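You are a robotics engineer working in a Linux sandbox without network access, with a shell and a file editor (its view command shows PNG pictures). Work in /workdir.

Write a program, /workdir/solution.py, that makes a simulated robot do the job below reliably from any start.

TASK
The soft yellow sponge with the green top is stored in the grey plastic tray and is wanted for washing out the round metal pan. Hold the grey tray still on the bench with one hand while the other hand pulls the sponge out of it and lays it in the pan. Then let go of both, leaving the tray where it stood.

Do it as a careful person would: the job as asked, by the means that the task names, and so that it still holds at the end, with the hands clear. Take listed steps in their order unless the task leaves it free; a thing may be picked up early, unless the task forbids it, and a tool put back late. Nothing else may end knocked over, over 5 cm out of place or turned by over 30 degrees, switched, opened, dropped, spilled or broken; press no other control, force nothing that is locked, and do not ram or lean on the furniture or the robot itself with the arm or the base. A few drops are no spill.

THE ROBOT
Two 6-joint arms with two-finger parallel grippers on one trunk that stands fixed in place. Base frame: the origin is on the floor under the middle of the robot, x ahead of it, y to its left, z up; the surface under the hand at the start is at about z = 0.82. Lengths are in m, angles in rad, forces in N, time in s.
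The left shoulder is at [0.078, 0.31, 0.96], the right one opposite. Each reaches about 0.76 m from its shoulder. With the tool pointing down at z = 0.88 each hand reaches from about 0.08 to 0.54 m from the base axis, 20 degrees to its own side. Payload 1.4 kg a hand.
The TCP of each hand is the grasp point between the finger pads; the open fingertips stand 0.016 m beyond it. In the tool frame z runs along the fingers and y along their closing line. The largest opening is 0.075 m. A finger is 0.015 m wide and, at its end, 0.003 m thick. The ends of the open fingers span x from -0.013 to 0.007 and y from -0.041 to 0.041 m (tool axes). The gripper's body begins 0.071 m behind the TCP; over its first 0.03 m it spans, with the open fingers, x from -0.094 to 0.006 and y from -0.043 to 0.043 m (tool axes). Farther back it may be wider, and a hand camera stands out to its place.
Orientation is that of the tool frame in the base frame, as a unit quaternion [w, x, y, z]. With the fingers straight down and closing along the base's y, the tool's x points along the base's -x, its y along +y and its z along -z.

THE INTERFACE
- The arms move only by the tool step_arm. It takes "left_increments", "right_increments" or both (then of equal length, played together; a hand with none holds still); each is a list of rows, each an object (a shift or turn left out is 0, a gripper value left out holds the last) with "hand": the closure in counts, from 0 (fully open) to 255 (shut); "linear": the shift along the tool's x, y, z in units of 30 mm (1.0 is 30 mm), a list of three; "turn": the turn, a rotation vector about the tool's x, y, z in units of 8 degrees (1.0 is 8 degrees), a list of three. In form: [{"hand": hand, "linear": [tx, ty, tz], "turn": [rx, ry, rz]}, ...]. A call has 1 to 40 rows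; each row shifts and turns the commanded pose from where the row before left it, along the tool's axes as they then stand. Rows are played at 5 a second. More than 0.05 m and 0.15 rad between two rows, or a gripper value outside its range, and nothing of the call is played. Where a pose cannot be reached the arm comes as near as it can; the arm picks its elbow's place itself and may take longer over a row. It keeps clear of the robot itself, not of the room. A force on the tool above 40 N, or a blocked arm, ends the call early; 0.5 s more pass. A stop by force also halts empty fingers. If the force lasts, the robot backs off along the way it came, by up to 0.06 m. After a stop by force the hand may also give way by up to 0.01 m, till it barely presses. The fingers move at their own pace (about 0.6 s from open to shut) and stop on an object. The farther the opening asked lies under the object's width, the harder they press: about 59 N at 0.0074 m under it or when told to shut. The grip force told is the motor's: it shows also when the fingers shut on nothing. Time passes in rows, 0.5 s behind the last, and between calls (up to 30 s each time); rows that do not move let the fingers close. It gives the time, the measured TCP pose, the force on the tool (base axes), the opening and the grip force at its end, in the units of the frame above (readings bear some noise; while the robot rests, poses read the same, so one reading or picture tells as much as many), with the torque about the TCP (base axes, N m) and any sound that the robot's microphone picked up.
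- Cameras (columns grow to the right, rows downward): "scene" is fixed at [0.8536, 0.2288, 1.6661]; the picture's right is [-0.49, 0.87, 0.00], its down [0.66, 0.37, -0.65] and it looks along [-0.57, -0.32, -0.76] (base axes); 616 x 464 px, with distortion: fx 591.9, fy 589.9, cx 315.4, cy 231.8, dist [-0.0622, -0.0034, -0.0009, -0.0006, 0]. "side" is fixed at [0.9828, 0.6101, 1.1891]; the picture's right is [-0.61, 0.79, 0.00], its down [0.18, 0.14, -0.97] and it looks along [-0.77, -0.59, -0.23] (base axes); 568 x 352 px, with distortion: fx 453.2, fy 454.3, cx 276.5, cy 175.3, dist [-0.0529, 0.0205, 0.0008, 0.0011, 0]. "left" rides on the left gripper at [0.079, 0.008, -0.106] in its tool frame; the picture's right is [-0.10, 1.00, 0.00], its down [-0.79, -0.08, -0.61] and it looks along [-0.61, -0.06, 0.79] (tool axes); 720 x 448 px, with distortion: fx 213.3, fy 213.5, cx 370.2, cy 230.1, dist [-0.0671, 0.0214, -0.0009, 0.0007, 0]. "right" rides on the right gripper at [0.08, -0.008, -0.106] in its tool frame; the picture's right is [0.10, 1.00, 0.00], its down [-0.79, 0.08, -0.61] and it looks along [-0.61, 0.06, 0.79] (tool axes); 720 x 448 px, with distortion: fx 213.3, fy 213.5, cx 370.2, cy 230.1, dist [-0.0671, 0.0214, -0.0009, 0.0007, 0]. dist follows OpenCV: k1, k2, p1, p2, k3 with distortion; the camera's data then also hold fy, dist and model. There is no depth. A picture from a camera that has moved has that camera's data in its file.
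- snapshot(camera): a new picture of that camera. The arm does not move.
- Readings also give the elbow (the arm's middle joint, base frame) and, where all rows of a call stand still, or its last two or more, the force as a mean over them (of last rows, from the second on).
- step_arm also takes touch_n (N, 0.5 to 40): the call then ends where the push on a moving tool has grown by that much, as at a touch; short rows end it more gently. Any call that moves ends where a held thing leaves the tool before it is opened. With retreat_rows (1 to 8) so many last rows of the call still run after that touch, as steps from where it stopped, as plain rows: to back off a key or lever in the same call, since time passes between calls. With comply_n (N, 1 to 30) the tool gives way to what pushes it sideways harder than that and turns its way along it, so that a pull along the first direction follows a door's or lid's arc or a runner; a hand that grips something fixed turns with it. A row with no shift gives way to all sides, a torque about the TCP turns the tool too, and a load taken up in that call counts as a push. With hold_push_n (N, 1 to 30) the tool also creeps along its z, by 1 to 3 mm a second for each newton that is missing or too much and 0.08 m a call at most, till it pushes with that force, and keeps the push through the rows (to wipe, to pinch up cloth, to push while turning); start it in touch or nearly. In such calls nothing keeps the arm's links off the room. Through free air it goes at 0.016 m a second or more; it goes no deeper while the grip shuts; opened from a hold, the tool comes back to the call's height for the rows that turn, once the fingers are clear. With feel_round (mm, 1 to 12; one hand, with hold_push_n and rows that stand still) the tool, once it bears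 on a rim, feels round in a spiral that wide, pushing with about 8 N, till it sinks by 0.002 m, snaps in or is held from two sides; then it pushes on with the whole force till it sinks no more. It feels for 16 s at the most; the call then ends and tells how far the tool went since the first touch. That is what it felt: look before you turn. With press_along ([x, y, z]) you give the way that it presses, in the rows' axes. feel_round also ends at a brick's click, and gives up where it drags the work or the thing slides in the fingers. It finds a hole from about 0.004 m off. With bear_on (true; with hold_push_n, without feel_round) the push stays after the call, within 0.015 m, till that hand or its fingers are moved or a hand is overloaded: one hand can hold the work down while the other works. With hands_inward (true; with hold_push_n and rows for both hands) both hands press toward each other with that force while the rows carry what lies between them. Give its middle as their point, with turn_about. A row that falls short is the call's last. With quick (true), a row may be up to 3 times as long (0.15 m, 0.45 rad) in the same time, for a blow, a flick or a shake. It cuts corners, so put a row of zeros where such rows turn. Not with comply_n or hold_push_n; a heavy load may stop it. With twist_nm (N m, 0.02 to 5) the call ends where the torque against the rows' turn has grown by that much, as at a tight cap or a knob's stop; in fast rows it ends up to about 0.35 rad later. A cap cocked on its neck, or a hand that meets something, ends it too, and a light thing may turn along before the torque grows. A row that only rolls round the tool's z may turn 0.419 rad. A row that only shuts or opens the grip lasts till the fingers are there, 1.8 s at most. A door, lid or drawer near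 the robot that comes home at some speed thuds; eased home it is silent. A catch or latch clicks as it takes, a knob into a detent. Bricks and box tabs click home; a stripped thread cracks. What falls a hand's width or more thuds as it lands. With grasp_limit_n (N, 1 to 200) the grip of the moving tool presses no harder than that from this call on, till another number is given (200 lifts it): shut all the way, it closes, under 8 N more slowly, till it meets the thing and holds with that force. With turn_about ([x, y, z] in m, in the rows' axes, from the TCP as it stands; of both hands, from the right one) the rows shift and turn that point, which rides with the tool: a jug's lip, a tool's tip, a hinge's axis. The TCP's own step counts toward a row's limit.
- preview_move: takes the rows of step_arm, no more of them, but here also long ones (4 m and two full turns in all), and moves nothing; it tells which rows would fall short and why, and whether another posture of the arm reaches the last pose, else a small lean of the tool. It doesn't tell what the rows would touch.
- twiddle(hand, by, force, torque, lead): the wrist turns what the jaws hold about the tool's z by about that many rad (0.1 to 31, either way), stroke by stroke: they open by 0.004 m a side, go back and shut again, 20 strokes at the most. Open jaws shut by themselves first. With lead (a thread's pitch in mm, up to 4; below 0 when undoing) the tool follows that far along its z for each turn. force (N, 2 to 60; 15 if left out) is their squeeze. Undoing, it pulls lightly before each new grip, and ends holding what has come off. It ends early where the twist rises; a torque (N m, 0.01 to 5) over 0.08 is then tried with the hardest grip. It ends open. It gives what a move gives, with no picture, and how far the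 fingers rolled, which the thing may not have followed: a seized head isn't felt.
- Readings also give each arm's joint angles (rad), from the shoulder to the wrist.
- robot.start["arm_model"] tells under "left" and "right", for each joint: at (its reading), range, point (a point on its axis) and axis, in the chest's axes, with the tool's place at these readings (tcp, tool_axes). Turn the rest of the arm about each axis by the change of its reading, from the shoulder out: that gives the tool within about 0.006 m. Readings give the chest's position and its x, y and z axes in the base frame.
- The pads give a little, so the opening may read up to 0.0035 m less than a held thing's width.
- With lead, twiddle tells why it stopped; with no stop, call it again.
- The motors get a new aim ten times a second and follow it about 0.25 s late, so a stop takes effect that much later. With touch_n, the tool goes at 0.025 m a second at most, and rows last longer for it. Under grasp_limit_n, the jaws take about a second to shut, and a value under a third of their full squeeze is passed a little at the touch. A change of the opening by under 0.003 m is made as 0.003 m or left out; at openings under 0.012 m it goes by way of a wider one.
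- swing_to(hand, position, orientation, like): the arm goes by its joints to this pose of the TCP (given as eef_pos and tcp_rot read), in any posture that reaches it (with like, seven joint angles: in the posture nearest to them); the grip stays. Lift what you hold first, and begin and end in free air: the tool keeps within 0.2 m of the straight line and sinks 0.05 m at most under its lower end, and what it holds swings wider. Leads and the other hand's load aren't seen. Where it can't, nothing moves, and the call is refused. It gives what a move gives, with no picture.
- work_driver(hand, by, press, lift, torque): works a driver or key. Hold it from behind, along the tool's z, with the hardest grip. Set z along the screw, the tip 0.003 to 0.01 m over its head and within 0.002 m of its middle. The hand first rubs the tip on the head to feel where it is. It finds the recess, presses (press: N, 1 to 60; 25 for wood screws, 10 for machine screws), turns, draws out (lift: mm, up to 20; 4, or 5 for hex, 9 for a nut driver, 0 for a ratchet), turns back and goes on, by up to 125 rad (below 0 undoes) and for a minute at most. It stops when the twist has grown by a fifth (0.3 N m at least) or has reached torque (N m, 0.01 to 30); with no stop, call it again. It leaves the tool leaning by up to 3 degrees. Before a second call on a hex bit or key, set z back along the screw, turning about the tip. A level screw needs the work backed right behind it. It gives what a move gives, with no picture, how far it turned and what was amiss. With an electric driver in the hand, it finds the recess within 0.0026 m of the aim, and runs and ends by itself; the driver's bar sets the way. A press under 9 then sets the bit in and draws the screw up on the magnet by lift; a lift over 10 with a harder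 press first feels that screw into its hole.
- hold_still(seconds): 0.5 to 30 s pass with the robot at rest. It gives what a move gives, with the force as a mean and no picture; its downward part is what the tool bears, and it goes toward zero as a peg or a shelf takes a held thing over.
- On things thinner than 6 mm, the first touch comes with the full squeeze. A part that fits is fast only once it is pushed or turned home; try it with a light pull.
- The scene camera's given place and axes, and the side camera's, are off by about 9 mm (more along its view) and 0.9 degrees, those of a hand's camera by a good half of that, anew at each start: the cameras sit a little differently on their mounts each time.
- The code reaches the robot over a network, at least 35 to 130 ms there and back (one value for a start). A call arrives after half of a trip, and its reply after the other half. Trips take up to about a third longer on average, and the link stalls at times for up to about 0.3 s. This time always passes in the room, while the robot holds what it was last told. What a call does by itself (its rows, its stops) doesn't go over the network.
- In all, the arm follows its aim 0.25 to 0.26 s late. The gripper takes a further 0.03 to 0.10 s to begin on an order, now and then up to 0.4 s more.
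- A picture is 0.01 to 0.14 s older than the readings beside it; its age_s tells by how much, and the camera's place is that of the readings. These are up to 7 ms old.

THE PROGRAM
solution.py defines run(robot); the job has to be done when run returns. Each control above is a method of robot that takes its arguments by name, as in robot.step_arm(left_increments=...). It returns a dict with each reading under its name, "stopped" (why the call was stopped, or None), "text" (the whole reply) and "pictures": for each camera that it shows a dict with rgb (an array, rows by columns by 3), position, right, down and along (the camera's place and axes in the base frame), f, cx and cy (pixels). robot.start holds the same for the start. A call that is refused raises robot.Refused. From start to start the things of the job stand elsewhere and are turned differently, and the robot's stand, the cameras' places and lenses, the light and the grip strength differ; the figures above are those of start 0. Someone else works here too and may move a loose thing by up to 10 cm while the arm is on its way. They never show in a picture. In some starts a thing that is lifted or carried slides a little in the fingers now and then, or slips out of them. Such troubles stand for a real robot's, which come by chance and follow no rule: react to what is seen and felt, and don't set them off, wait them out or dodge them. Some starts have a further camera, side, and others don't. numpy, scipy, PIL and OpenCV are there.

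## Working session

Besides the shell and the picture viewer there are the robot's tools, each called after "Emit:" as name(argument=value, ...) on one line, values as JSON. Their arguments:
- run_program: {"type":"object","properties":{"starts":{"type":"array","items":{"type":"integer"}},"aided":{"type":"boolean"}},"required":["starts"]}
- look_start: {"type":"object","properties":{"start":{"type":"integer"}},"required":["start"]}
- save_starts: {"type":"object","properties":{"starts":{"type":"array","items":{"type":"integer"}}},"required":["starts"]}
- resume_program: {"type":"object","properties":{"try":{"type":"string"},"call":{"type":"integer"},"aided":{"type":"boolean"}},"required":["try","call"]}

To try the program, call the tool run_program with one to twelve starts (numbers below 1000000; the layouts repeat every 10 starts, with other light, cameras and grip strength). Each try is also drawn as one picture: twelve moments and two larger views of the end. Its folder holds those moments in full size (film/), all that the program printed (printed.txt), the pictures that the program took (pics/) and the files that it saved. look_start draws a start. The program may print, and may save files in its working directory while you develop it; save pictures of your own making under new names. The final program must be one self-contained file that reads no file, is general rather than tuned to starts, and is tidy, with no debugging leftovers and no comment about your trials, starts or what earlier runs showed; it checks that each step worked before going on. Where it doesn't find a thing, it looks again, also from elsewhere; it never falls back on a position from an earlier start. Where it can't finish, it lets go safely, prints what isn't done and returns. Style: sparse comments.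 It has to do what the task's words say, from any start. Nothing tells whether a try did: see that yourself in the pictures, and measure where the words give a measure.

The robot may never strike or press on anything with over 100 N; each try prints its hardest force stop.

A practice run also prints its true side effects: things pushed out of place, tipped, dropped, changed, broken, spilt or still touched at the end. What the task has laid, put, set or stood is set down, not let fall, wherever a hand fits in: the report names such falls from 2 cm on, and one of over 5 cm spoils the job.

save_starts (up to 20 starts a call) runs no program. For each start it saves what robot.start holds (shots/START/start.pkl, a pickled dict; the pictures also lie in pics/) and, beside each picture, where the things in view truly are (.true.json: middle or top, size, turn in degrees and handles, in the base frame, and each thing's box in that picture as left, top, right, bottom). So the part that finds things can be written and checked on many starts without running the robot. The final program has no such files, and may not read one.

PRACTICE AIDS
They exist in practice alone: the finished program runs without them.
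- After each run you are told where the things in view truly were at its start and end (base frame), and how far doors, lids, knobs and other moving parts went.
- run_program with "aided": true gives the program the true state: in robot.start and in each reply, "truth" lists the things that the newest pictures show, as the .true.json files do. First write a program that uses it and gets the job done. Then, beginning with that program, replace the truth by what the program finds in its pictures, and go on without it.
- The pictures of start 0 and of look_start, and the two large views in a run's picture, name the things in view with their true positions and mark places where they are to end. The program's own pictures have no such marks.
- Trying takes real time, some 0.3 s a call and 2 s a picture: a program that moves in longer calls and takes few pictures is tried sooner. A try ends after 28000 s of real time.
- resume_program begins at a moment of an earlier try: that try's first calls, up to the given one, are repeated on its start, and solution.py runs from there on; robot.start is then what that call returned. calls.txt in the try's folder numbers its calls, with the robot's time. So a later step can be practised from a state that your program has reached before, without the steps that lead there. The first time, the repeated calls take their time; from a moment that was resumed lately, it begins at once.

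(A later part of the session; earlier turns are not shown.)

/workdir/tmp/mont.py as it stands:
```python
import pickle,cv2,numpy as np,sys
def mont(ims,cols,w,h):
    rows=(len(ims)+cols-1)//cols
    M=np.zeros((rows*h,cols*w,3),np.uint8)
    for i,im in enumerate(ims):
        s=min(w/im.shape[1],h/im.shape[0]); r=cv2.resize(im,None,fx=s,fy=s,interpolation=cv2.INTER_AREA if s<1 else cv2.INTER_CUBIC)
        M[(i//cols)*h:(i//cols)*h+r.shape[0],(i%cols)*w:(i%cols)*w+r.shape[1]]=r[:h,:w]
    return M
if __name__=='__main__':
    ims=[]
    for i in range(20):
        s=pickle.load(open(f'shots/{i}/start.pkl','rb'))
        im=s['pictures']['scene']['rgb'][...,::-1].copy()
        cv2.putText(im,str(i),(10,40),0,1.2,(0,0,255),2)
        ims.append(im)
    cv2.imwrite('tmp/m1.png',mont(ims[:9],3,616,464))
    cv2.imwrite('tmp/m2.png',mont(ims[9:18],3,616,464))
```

View /workdir/tmp/m1.png

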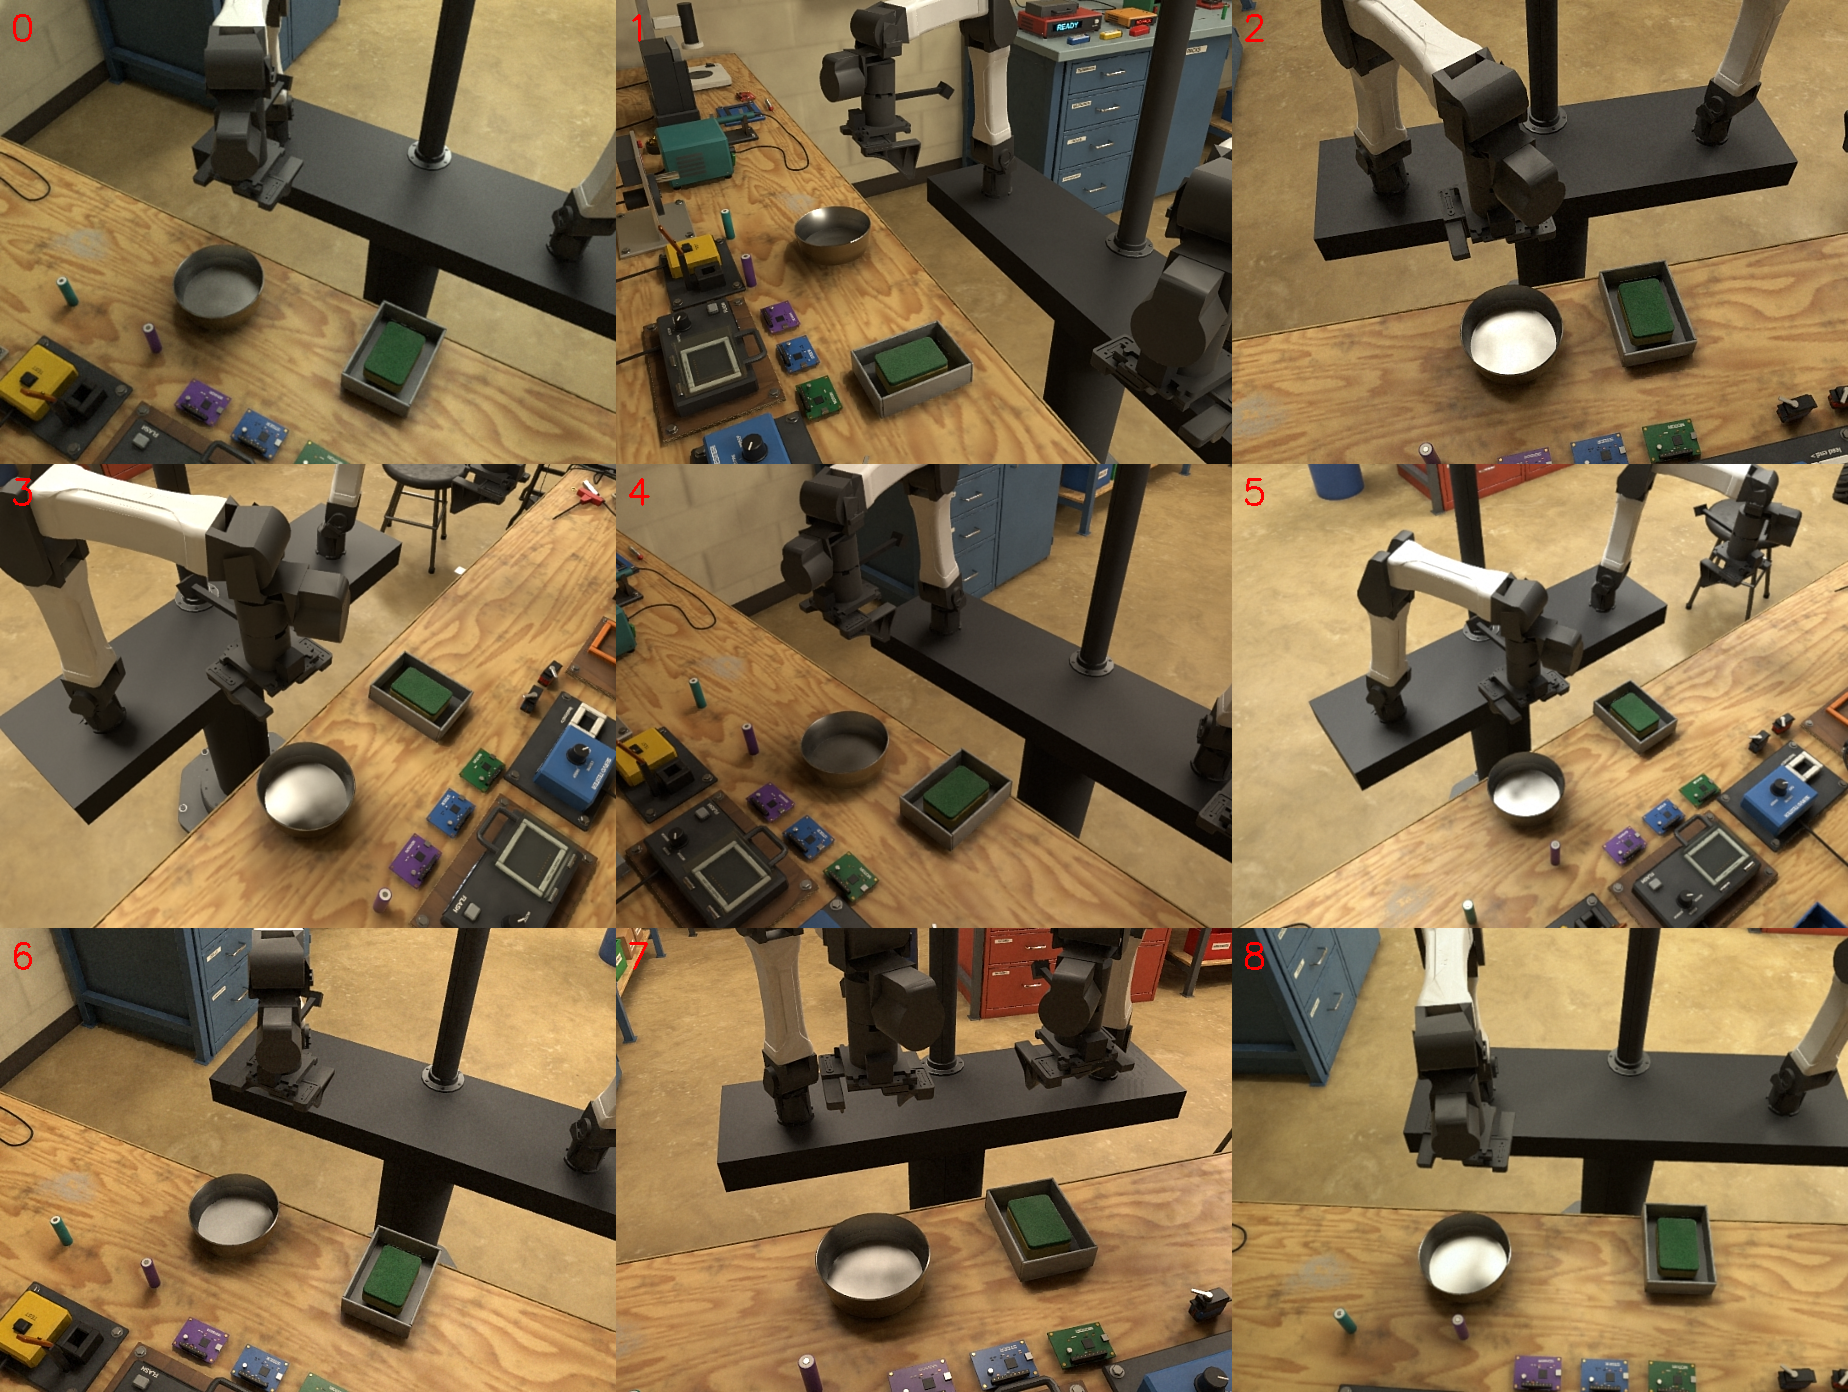

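View /workdir/tmp/m2.png

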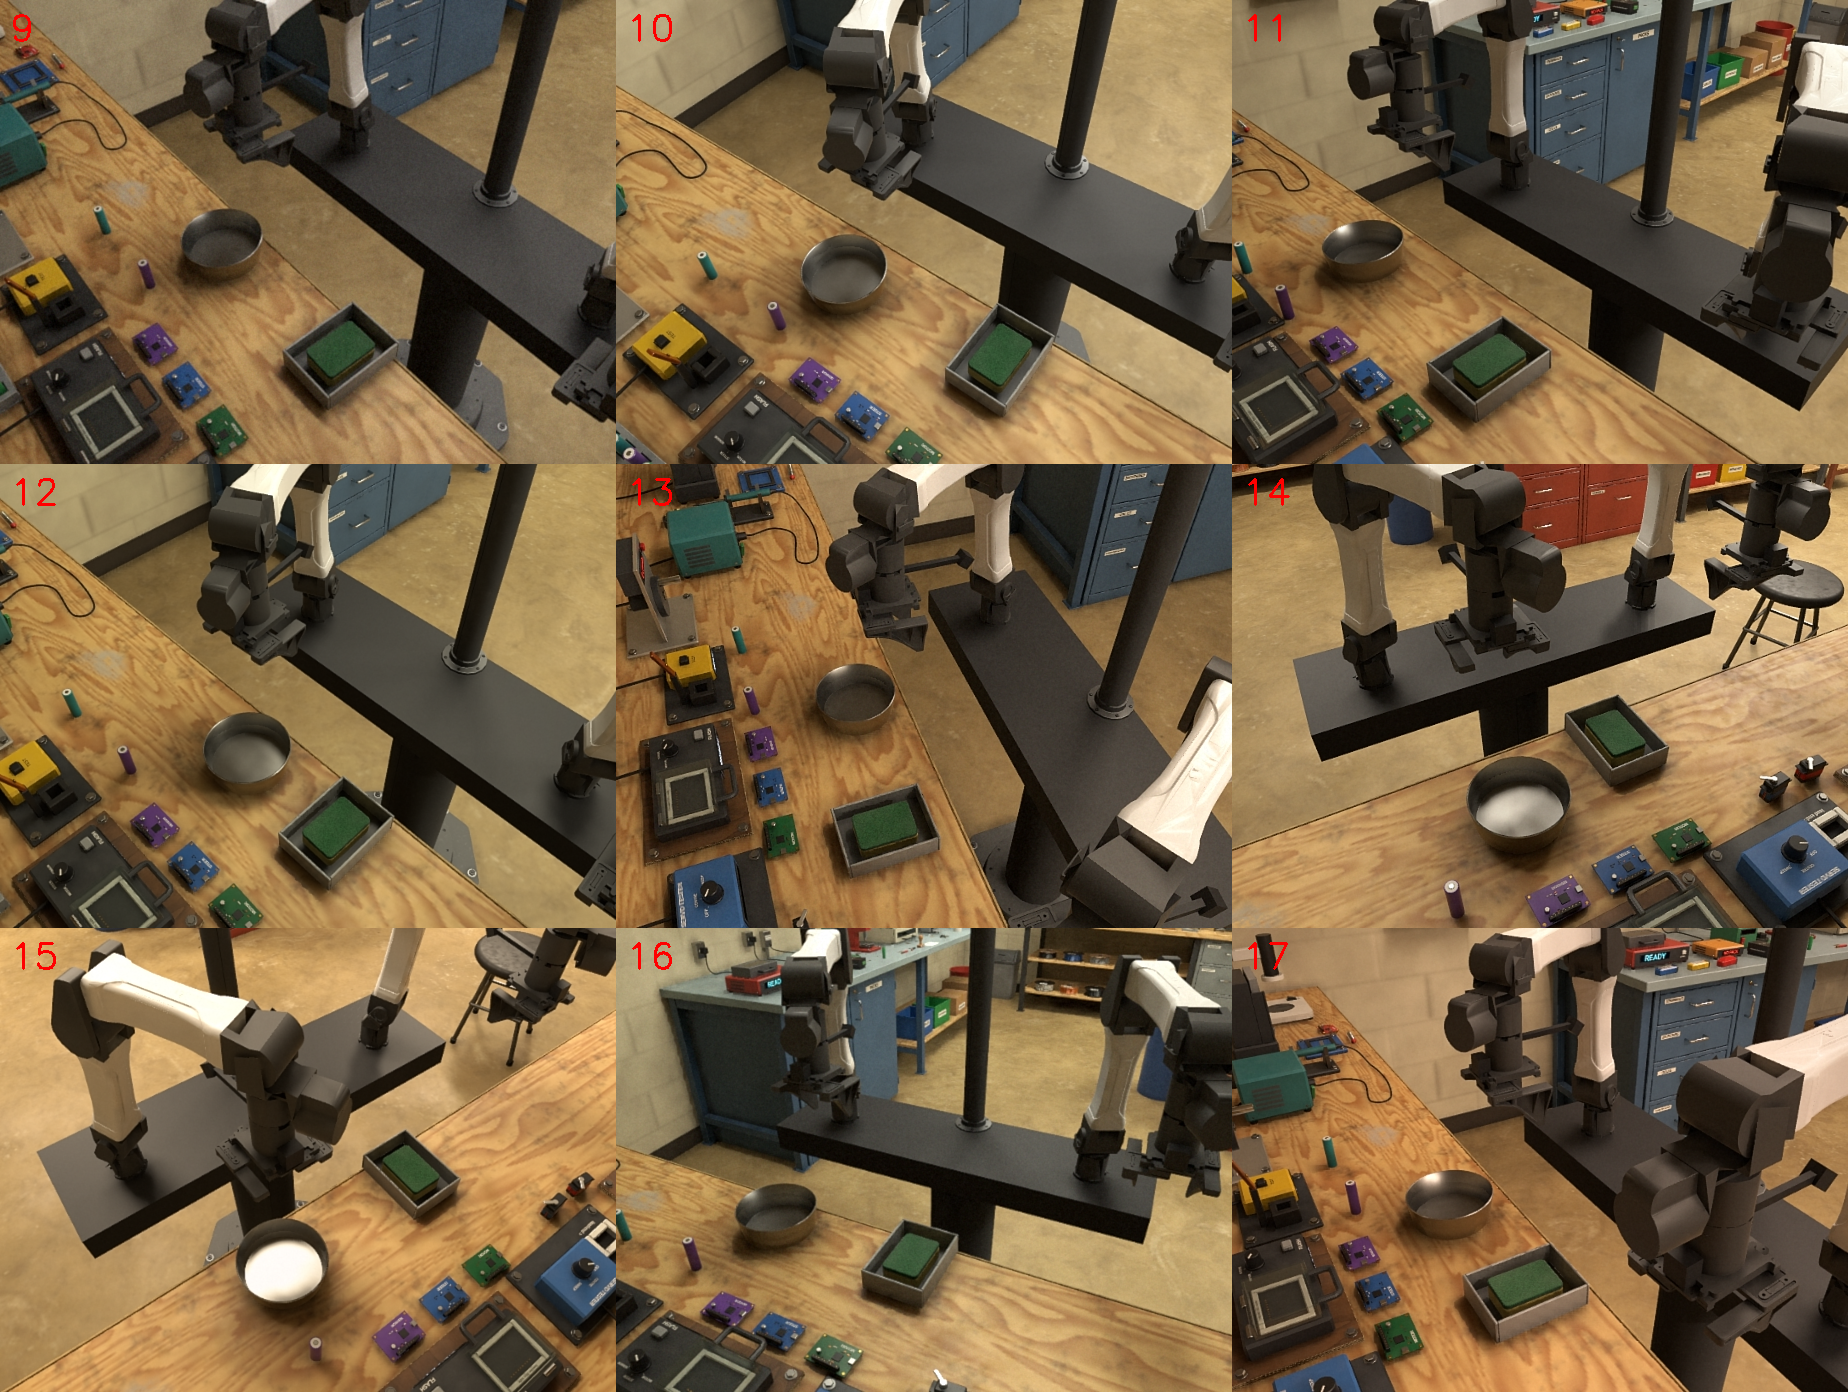

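```bash
cd /workdir; cat > tmp/z.py <<'E'
import pickle,cv2,numpy as np,json,sys
sys.path.insert(0,'tmp')
from mont import mont
ims=[]
for i,c in [(0,'scene'),(2,'scene'),(7,'scene'),(13,'scene'),(1,'side'),(7,'left'),(14,'scene'),(17,'scene'),(7,'side')]:
    s=pickle.load(open(f'shots/{i}/start.pkl','rb'))
    t=json.load(open(f'shots/{i}/pics/000_{c}.true.json'))
    b=[o for o in t['things'] if o['name']=='parts tray'][0]['box']
    im=s['pictures'][c]['rgb'][...,::-1]
    ims.append(im[max(0,b[1]-12):b[3]+12,max(0,b[0]-12):b[2]+12])
cv2.imwrite('tmp/m1.png',mont(ims,3,600,500))
ims=[]
for i,c in [(0,'side'),(1,'side'),(2,'side'),(7,'side'),(7,'left'),(7,'right')]:
    s=pickle.load(open(f'shots/{i}/start.pkl','rb'))
    ims.append(s['pictures'][c]['rgb'][...,::-1])
cv2.imwrite('tmp/m2.png',mont(ims,2,960,600))
E
python3 tmp/z.py
```

```text
(no output)
```

View /workdir/tmp/m1.png

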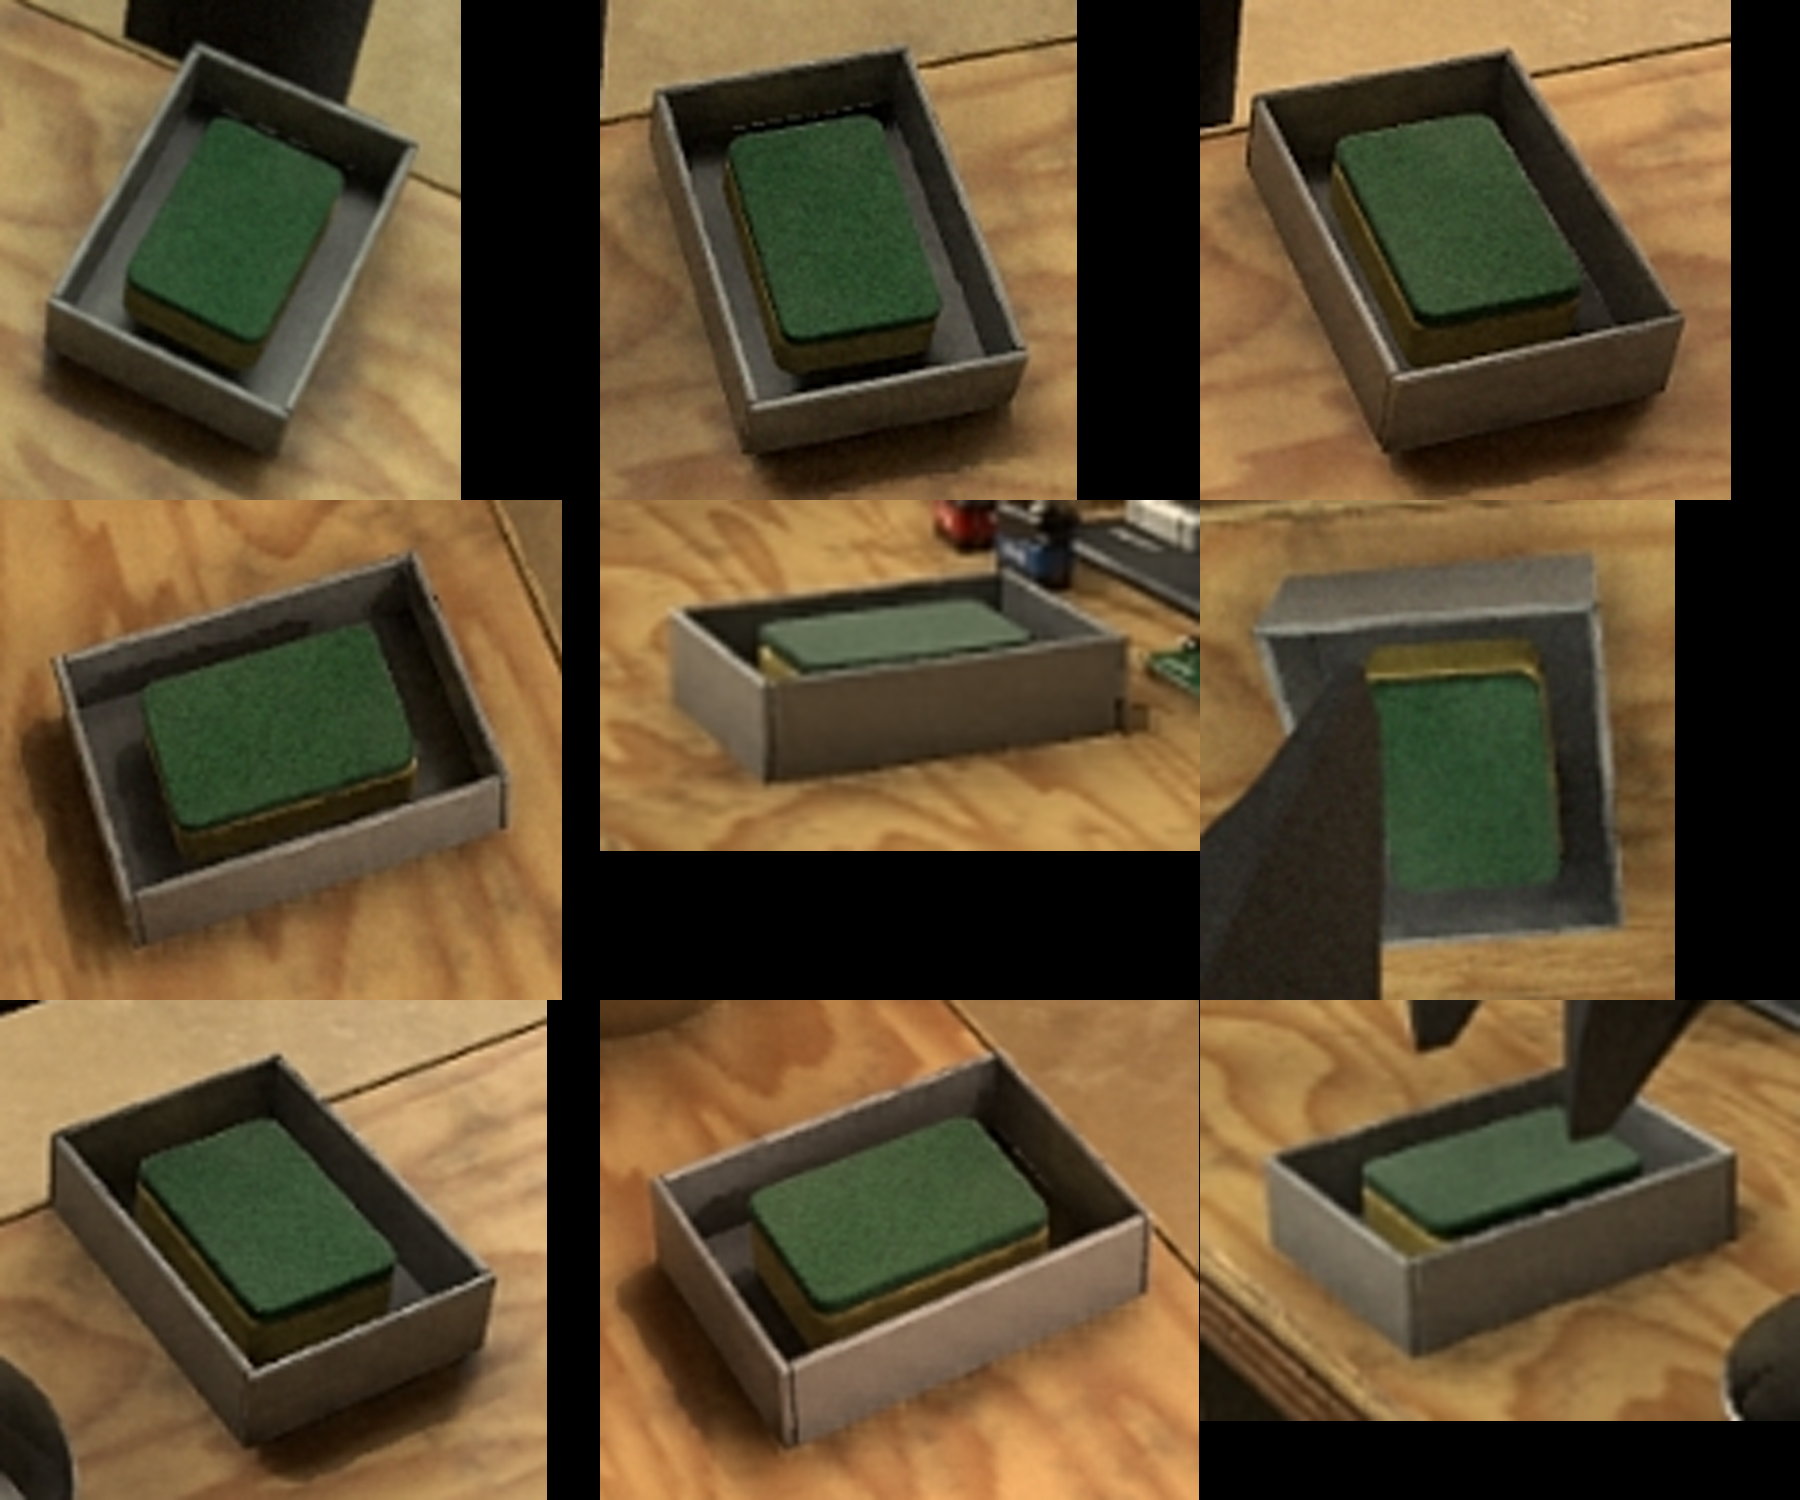

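View /workdir/tmp/m2.png

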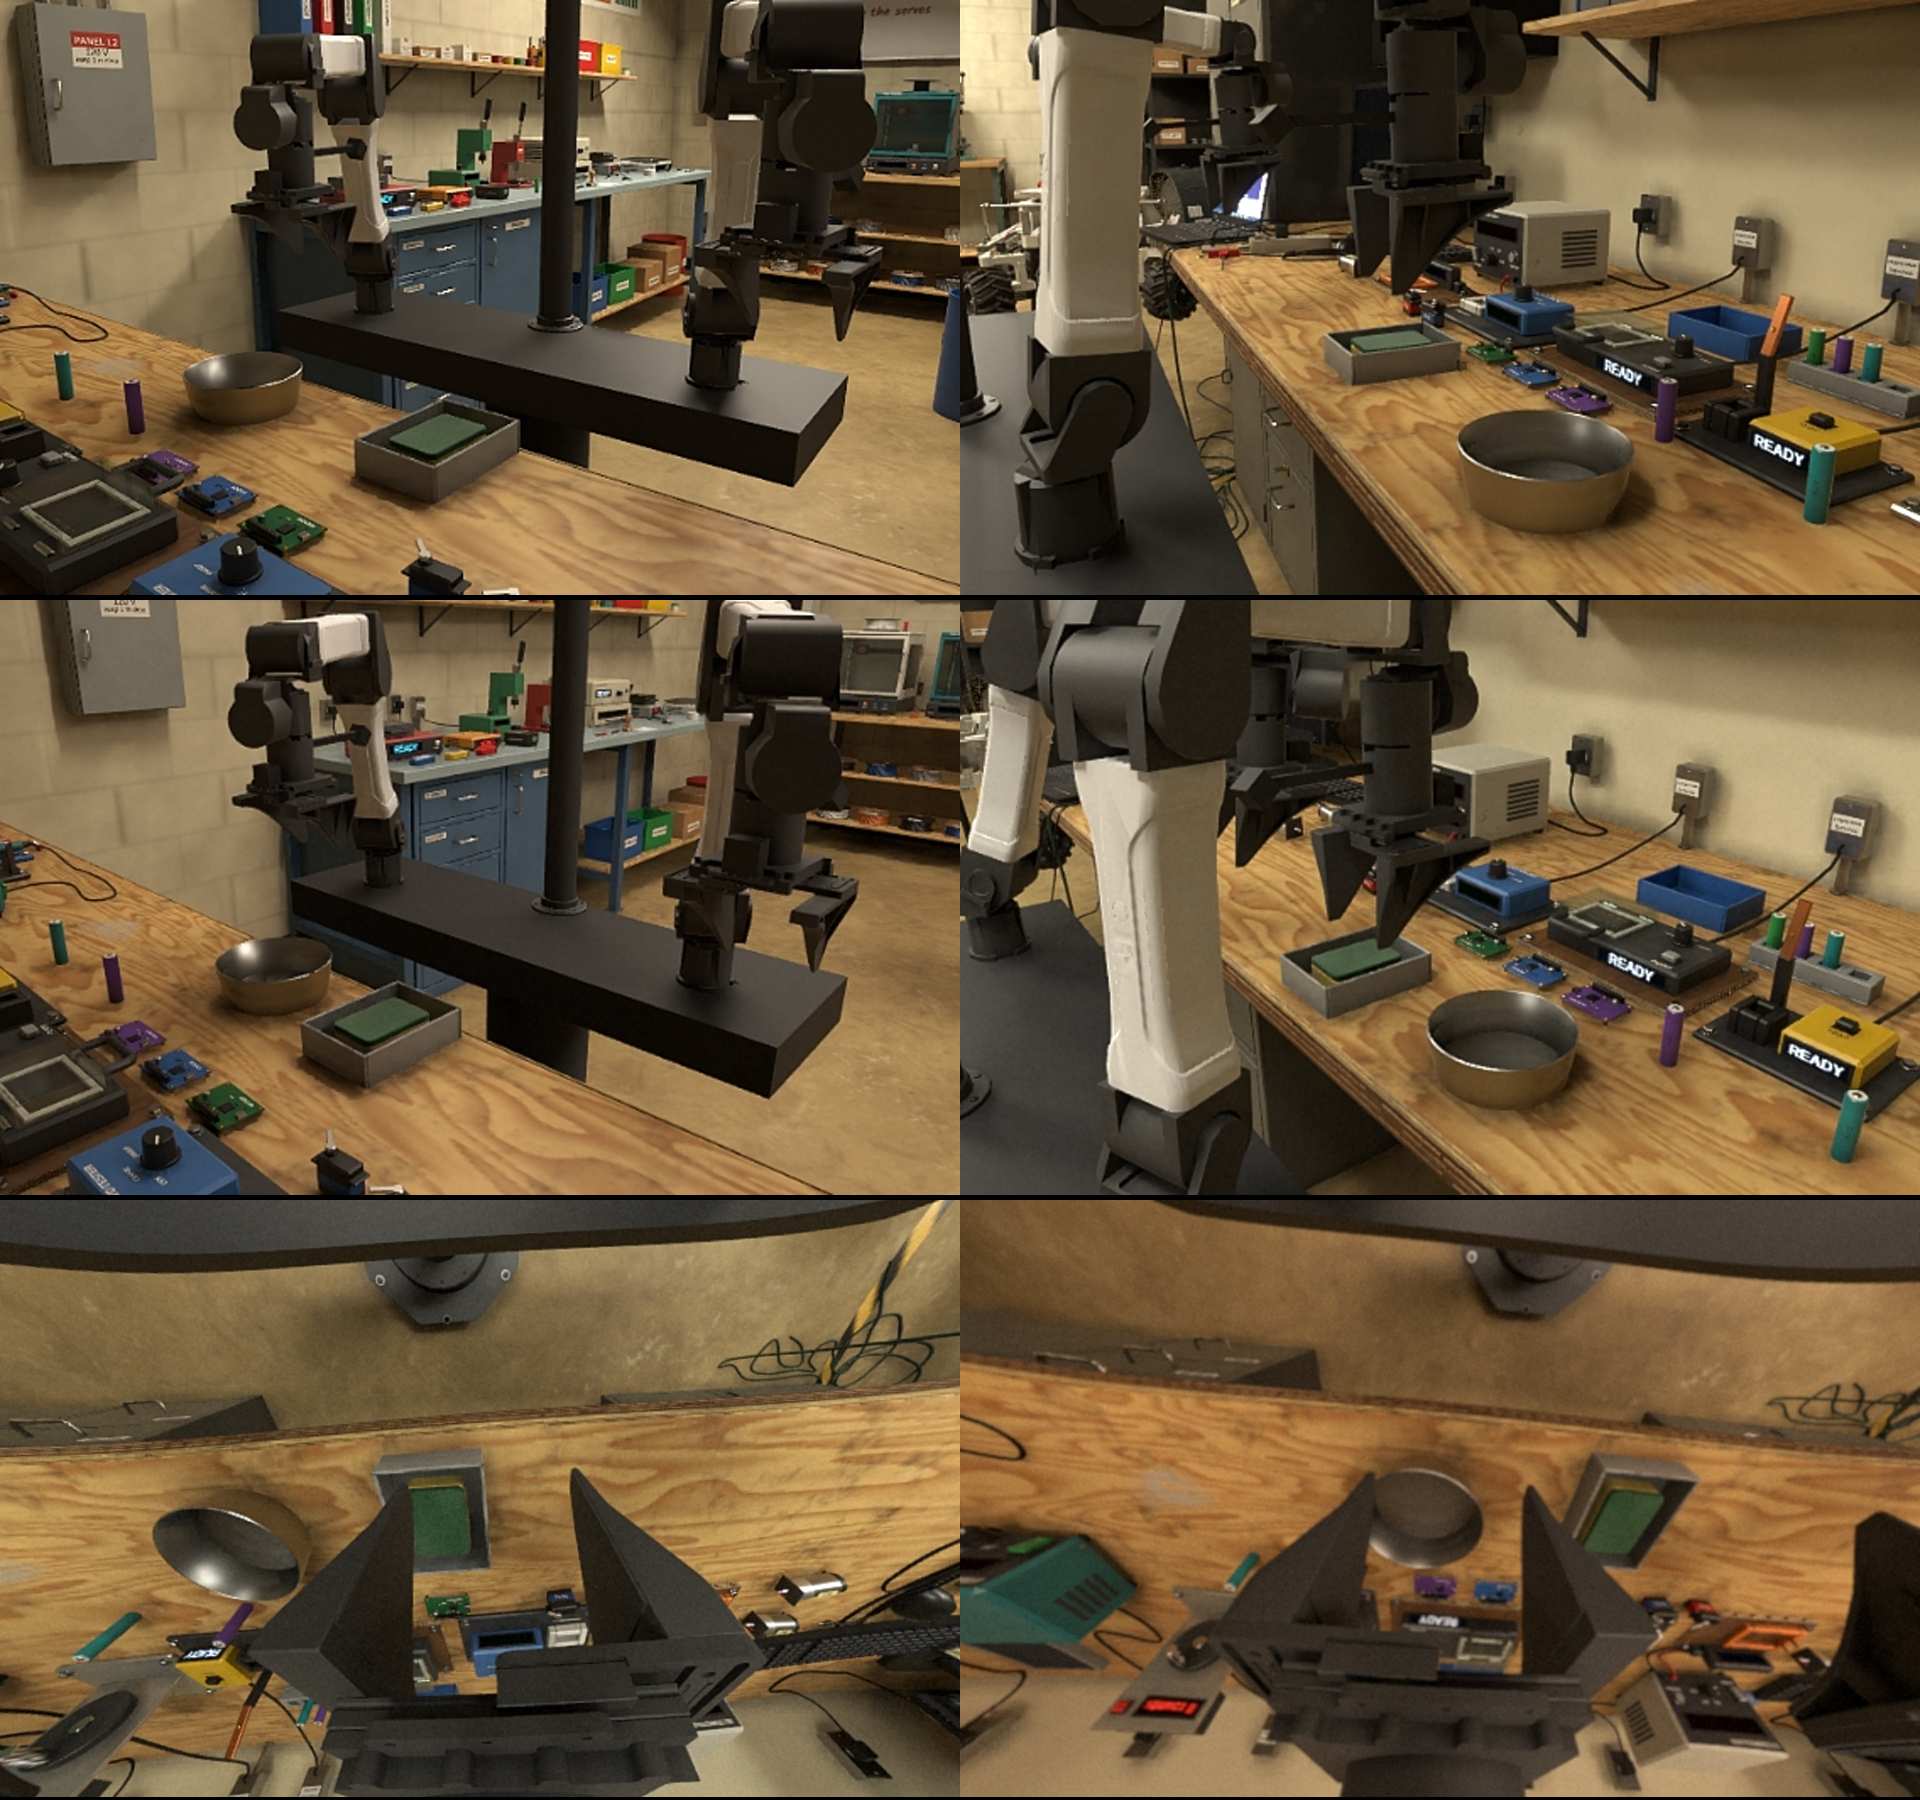

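```bash
cd /workdir; cat > tmp/kin.py <<'E'
import numpy as np,pickle
from scipy.spatial.transform import Rotation as Rot
class Arm:
    def __init__(s,start,side):
        m=start['arm_model'][side]
        k=[i for i,a in enumerate(m['axis']) if np.linalg.norm(a)>0.5]
        s.k=k
        C=np.array(start['chest axes']).T; c=np.array(start['chest position'])
        s.at=np.array(m['at'])[k]; s.rng=np.array(m['range'])[k]
        s.pt=np.array(m['point'])[k]@C.T+c; s.ax=np.array(m['axis'])[k]@C.T
        s.ax/=np.linalg.norm(s.ax,axis=1)[:,None]
        s.tcp=C@np.array(m['tcp'])+c; s.R=Rot.from_matrix(C@np.array(m['tool_axes']).T).as_matrix()
    def fk(s,q):
        R=np.eye(3);t=np.zeros(3);P=[];A=[]
        for i in range(6):
            P.append(R@s.pt[i]+t);A.append(R@s.ax[i])
            Ri=Rot.from_rotvec(s.ax[i]*(q[i]-s.at[i])).as_matrix()
            t=t+R@(s.pt[i]-Ri@s.pt[i]);R=R@Ri
        return R@s.tcp+t,R@s.R,np.array(P),np.array(A)
    def ik(s,p,R,q=None):
        q=s.at.copy() if q is None else q.copy()
        for it in range(60):
            pp,RR,P,A=s.fk(q)
            e=np.r_[p-pp,0.2*Rot.from_matrix(R@RR.T).as_rotvec()]
            if np.linalg.norm(e)<2e-4:break
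            J=np.vstack([np.cross(A,pp-P).T,0.2*A.T])
            d=J.T@np.linalg.solve(J@J.T+1e-4*np.eye(6),e)
            q=np.clip(q+d*min(1,0.4/np.abs(d).max()),s.rng[:,0],s.rng[:,1])
        return q,np.linalg.norm(e)
DOWN=np.diag([-1.,1,-1])
def ori(yaw,tilt,roll=0):
    return Rot.from_euler('ZXY',[yaw,roll,-tilt],degrees=True).as_matrix()@DOWN
if __name__=='__main__':
    for i in range(10):
        s=pickle.load(open(f'shots/{i}/start.pkl','rb')); print(s['chest position'],s['chest axes'][0],s['arm_model']['left']['point'][0], s['pictures']['left']['f'],s['pictures']['left']['cx'],s['pictures']['left']['rgb'].shape)
    Rr=Arm(s,'right');L=Arm(s,'left')
    np.set_printoptions(precision=2,suppress=True)
    for xy in [(0.452,0.07),(0.392,0.12),(0.43,0.103),(0.384,0.02),(0.45,0.17),(0.40,0.22)]:
        print(xy)
        for b in (10,20,30,40):
          for roll in (0,10):
            out=[]
            for z in (0.843,0.91):
                q,e=Rr.ik(np.array([xy[0]-0.01,xy[1],z]),ori(0,b,roll)); out.append((q,round(e,4)))
            print('  ',b,roll,*out[0],*out[1])
E
python3 tmp/kin.py
```

```text
[-0.0001, -0.0, 0.9599] [1.0, -0.0002, 0.0] [0.06, 0.3, -0.0409] 213.3 370.2 (448, 720, 3)
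[-0.0, 0.0001, 0.96] [1.0, -0.0002, 0.0] [0.06, 0.3, -0.0409] 213.3 370.2 (448, 720, 3)
[0.0, 0.0, 0.9599] [1.0, -0.0002, 0.0] [0.06, 0.3, -0.0409] 213.3 370.2 (448, 720, 3)
[0.0002, -0.0001, 0.96] [1.0, -0.0002, 0.0] [0.06, 0.3, -0.0409] 213.3 370.2 (448, 720, 3)
[0.0001, 0.0, 0.96] [1.0, -0.0002, 0.0] [0.06, 0.3, -0.0409] 213.3 370.2 (448, 720, 3)
[-0.0002, 0.0002, 0.9602] [1.0, -0.0002, 0.0] [0.06, 0.3, -0.0409] 213.3 370.2 (448, 720, 3)
[0.0, 0.0001, 0.96] [1.0, -0.0002, 0.0] [0.06, 0.3, -0.0409] 213.3 370.2 (448, 720, 3)
[-0.0, -0.0002, 0.96] [1.0, -0.0002, 0.0] [0.06, 0.3, -0.0409] 213.3 370.2 (448, 720, 3)
[-0.0, 0.0001, 0.9599] [1.0, -0.0002, 0.0] [0.06, 0.3, -0.0409] 213.3 370.2 (448, 720, 3)
[0.0, -0.0002, 0.96] [1.0, -0.0002, 0.0] [0.06, 0.3, -0.0409] 213.3 370.2 (448, 720, 3)
(0.452, 0.07)
   10 0 [0.75 1.23 0.44 1.33 1.69 0.74] 0.0114 [0.75 1.04 0.56 1.34 1.69 0.74] 0.0218
   10 10 [0.71 1.07 0.75 1.08 1.55 0.73] 0.0001 [0.71 1.19 0.24 1.45 1.55 0.73] 0.0028
   20 0 [0.79 1.06 0.77 1.07 1.82 0.76] 0.0002 [0.79 1.19 0.24 1.45 1.82 0.76] 0.0022
   20 10 [0.75 0.89 1.1  0.78 1.68 0.76] 0.0 [0.75 0.87 0.87 1.03 1.68 0.76] 0.0
   30 0 [0.83 0.89 1.1  0.77 1.95 0.76] 0.0 [0.83 0.87 0.88 1.02 1.95 0.76] 0.0
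   30 10 [0.79 0.77 1.35 0.53 1.82 0.77] 0.0 [0.79 0.71 1.18 0.75 1.82 0.77] 0.0001
   40 0 [0.88 0.79 1.35 0.51 2.09 0.74] 0.0 [0.88 0.73 1.19 0.73 2.09 0.74] 0.0002
   40 10 [0.84 0.7  1.54 0.29 1.97 0.77] 0.0 [0.84 0.61 1.4  0.51 1.97 0.77] 0.0
(0.392, 0.12)
   10 0 [0.9  1.39 0.1  1.53 1.71 0.89] 0.0083 [0.9  1.1  0.43 1.4  1.71 0.89] 0.0337
   10 10 [0.86 1.02 0.84 1.03 1.59 0.87] 0.0001 [0.86 1.1  0.43 1.37 1.59 0.87] 0.0001
   20 0 [0.94 1.07 0.73 1.12 1.85 0.91] 0.0 [0.94 1.19 0.24 1.49 1.85 0.91] 0.0036
   20 10 [0.91 0.88 1.12 0.79 1.74 0.91] 0.0 [0.91 0.85 0.9  1.04 1.74 0.91] 0.0
   30 0 [0.99 0.93 1.04 0.87 2.   0.92] 0.0001 [0.99 0.92 0.79 1.13 2.   0.92] 0.0
   30 10 [0.96 0.78 1.33 0.58 1.9  0.93] 0.0 [0.96 0.73 1.15 0.81 1.9  0.93] 0.0
   40 0 [1.04 0.84 1.25 0.65 2.16 0.91] 0.0001 [1.04 0.79 1.07 0.88 2.16 0.91] 0.0
   40 10 [1.01 0.72 1.49 0.39 2.06 0.93] 0.0 [1.01 0.64 1.34 0.61 2.06 0.93] 0.0
(0.43, 0.103)
   10 0 [0.82 1.2  0.5  1.3  1.7  0.81] 0.0179 [0.82 1.11 0.43 1.37 1.7  0.81] 0.0311
   10 10 [0.78 1.13 0.64 1.13 1.57 0.8 ] 0.0001 [0.78 1.12 0.4  1.36 1.57 0.8 ] 0.0088
   20 0 [0.86 1.15 0.58 1.18 1.83 0.83] 0.0002 [0.86 1.1  0.44 1.36 1.83 0.83] 0.0105
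   20 10 [0.83 0.93 1.02 0.82 1.71 0.83] 0.0 [0.83 0.93 0.77 1.08 1.71 0.83] 0.0001
   30 0 [0.91 0.96 0.98 0.86 1.98 0.84] 0.0001 [0.91 0.96 0.71 1.13 1.98 0.84] 0.0
   30 10 [0.87 0.82 1.27 0.58 1.86 0.85] 0.0 [0.87 0.77 1.09 0.82 1.86 0.85] 0.0
   40 0 [0.95 0.86 1.23 0.61 2.12 0.82] 0.0001 [0.95 0.81 1.05 0.84 2.12 0.82] 0.0
   40 10 [0.92 0.75 1.46 0.36 2.02 0.85] 0.0 [0.92 0.67 1.31 0.58 2.02 0.85] 0.0
(0.384, 0.02)
   10 0 [0.77 0.77 1.28 0.96 1.69 0.76] 0.0001 [0.77 0.73 1.08 1.2  1.69 0.76] 0.0001
   10 10 [0.72 0.66 1.49 0.74 1.56 0.74] 0.0 [0.72 0.6  1.32 0.98 1.56 0.74] 0.0
   20 0 [0.82 0.66 1.49 0.75 1.82 0.79] 0.0001 [0.82 0.6  1.31 0.99 1.82 0.79] 0.0
   20 10 [0.77 0.56 1.68 0.54 1.69 0.78] 0.0001 [0.77 0.48 1.52 0.77 1.69 0.78] 0.0
   30 0 [0.87 0.57 1.67 0.55 1.96 0.8 ] 0.0 [0.87 0.49 1.51 0.79 1.96 0.8 ] 0.0
   30 10 [0.83 0.48 1.84 0.34 1.84 0.81] 0.0 [0.83 0.38 1.69 0.58 1.84 0.81] 0.0
   40 0 [0.93 0.51 1.82 0.34 2.11 0.79] 0.0 [0.93 0.41 1.69 0.58 2.11 0.79] 0.0001
   40 10 [0.88 0.43 1.98 0.13 2.   0.81] 0.0001 [0.88 0.31 1.85 0.38 2.   0.81] 0.0
(0.45, 0.17)
   10 0 [0.87 1.25 0.43 1.26 1.7  0.87] 0.0691 [0.87 1.08 0.56 1.26 1.7  0.86] 0.078
   10 10 [0.84 1.25 0.44 1.16 1.59 0.86] 0.0428 [0.84 1.14 0.43 1.26 1.59 0.86] 0.0577
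   20 0 [0.91 1.22 0.5  1.15 1.84 0.87] 0.0462 [0.91 1.14 0.43 1.28 1.84 0.87] 0.0626
   20 10 [0.88 1.2  0.54 1.01 1.73 0.88] 0.0191 [0.88 1.13 0.43 1.18 1.73 0.88] 0.036
   30 0 [0.95 1.19 0.56 1.01 1.99 0.87] 0.0238 [0.95 1.14 0.43 1.2  1.99 0.87] 0.0411
   30 10 [0.92 1.25 0.45 0.98 1.88 0.89] 0.0002 [0.92 1.12 0.46 1.09 1.88 0.89] 0.0147
   40 0 [0.99 1.37 0.24 1.09 2.14 0.86] 0.0032 [0.99 1.1  0.53 1.04 2.14 0.85] 0.0186
   40 10 [0.97 1.05 0.89 0.64 2.04 0.89] 0.0 [0.97 1.05 0.62 0.91 2.04 0.89] 0.0001
(0.4, 0.22)
   10 0 [0.99 1.23 0.49 1.23 1.71 0.98] 0.0765 [0.98 1.15 0.43 1.34 1.71 0.98] 0.0875
   10 10 [0.96 1.21 0.53 1.09 1.61 0.98] 0.0467 [0.96 1.14 0.43 1.25 1.61 0.98] 0.064
   20 0 [1.03 1.19 0.57 1.09 1.87 0.98] 0.0536 [1.03 1.14 0.43 1.29 1.87 0.99] 0.0743
   20 10 [1.   1.25 0.43 1.08 1.77 1.  ] 0.0306 [1.   1.14 0.44 1.18 1.77 0.99] 0.0455
   30 0 [1.07 1.46 0.03 1.33 2.02 0.99] 0.0417 [1.07 1.1  0.52 1.16 2.02 0.98] 0.0537
   30 10 [1.05 1.46 0.03 1.22 1.93 1.01] 0.0132 [1.04 1.06 0.59 0.99 1.93 1.  ] 0.0237
   40 0 [1.11 1.47 0.03 1.24 2.18 0.98] 0.0246 [1.11 1.35 0.03 1.34 2.18 0.97] 0.038
   40 10 [1.09 1.22 0.55 0.87 2.1  1.01] 0.0002 [1.09 1.32 0.08 1.22 2.1  1.01] 0.0101
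```

```bash
cd /workdir; cat > solution.py <<'E'
import numpy as np,pickle
from scipy.spatial.transform import Rotation as Rot
DOWN=np.diag([-1.,1,-1])
def ori(yaw,tilt,roll=0):
    return Rot.from_euler('ZXY',[yaw,roll,-tilt],degrees=True).as_matrix()@DOWN
def pose(r,s):
    w,x,y,z=r[s+'_tcp_rot']; return np.array(r[s+'_eef_pos']),Rot.from_quat([x,y,z,w]).as_matrix()
def rows(p0,R0,p1,R1,step=0.03,turn=0.12,hand=None):
    rv=Rot.from_matrix(R0.T@R1).as_rotvec()
    n=int(max(1,np.ceil(np.linalg.norm(p1-p0)/step),np.ceil(np.linalg.norm(rv)/turn)))
    out=[];R=R0
    for i in range(n):
        d={'linear':(R.T@(p1-p0)/n/0.03).tolist(),'turn':(np.degrees(rv)/n/8).tolist()}
        if hand is not None:d['hand']=hand
        out.append(d);R=R@Rot.from_rotvec(rv/n).as_matrix()
    return out
def run(robot):
    np.set_printoptions(precision=4,suppress=True,linewidth=200)
    r=robot.start;log=[]
    cmd={s:pose(r,s) for s in('left','right')}
    def show(s,r,tag):
        p,R=pose(r,s)
        print(tag,s,r['clock'],r['stopped'],'err',(p-cmd[s][0])*1000,np.degrees(Rot.from_matrix(R@cmd[s][1].T).as_rotvec()),'F',r[s+'_contact_force'],r[s+'_grip_width'],list(r.get('pictures',{})))
    def go(s,p,R,hand=None,tag=''):
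        r=robot.step_arm(**{s+'_increments':rows(*cmd[s],np.array(p),R,hand=hand)})
        cmd[s]=(np.array(p),R);show(s,r,tag);log.append(r);return r
    r=go('left',[0.36,0.30,1.0],ori(0,0),tag='a');print(r['text'])
    for i in range(4): go('left',[0.36,0.30,1.0],ori(0,0),tag='zero')
    for i in range(4): go('left',[0.36,0.30-0.002*(i+1),1.0],ori(0,0),tag='small')
    for i in range(4): go('left',[0.36,0.292,1.0-0.003*(i+1)],ori(0,0),tag='smallz')
    go('right',[0.30,-0.2,1.05],ori(0,0))
    for yaw,h in ((-38+0,0),(-52-0,0),(-52,255),(38,255),(38,0)):
        go('left',[0.42,0.22,0.98],ori(yaw,0),hand=h,tag='pose')
        go('left',[0.42,0.22,0.98],ori(yaw,0),hand=h,tag='pose')
        log.append(robot.snapshot(camera='side'))
    print(robot.preview_move(left_increments=rows(*cmd['left'],np.array([0.3,-0.15,1.0]),ori(0,0)))['text'])
    print({k:v for k,v in robot.preview_move(left_increments=rows(*cmd['left'],np.array([0.4,0.25,1.0]),ori(0,0))).items()})
    pickle.dump(log,open('log.pkl','wb'))
E
```

```text
(no output)
```

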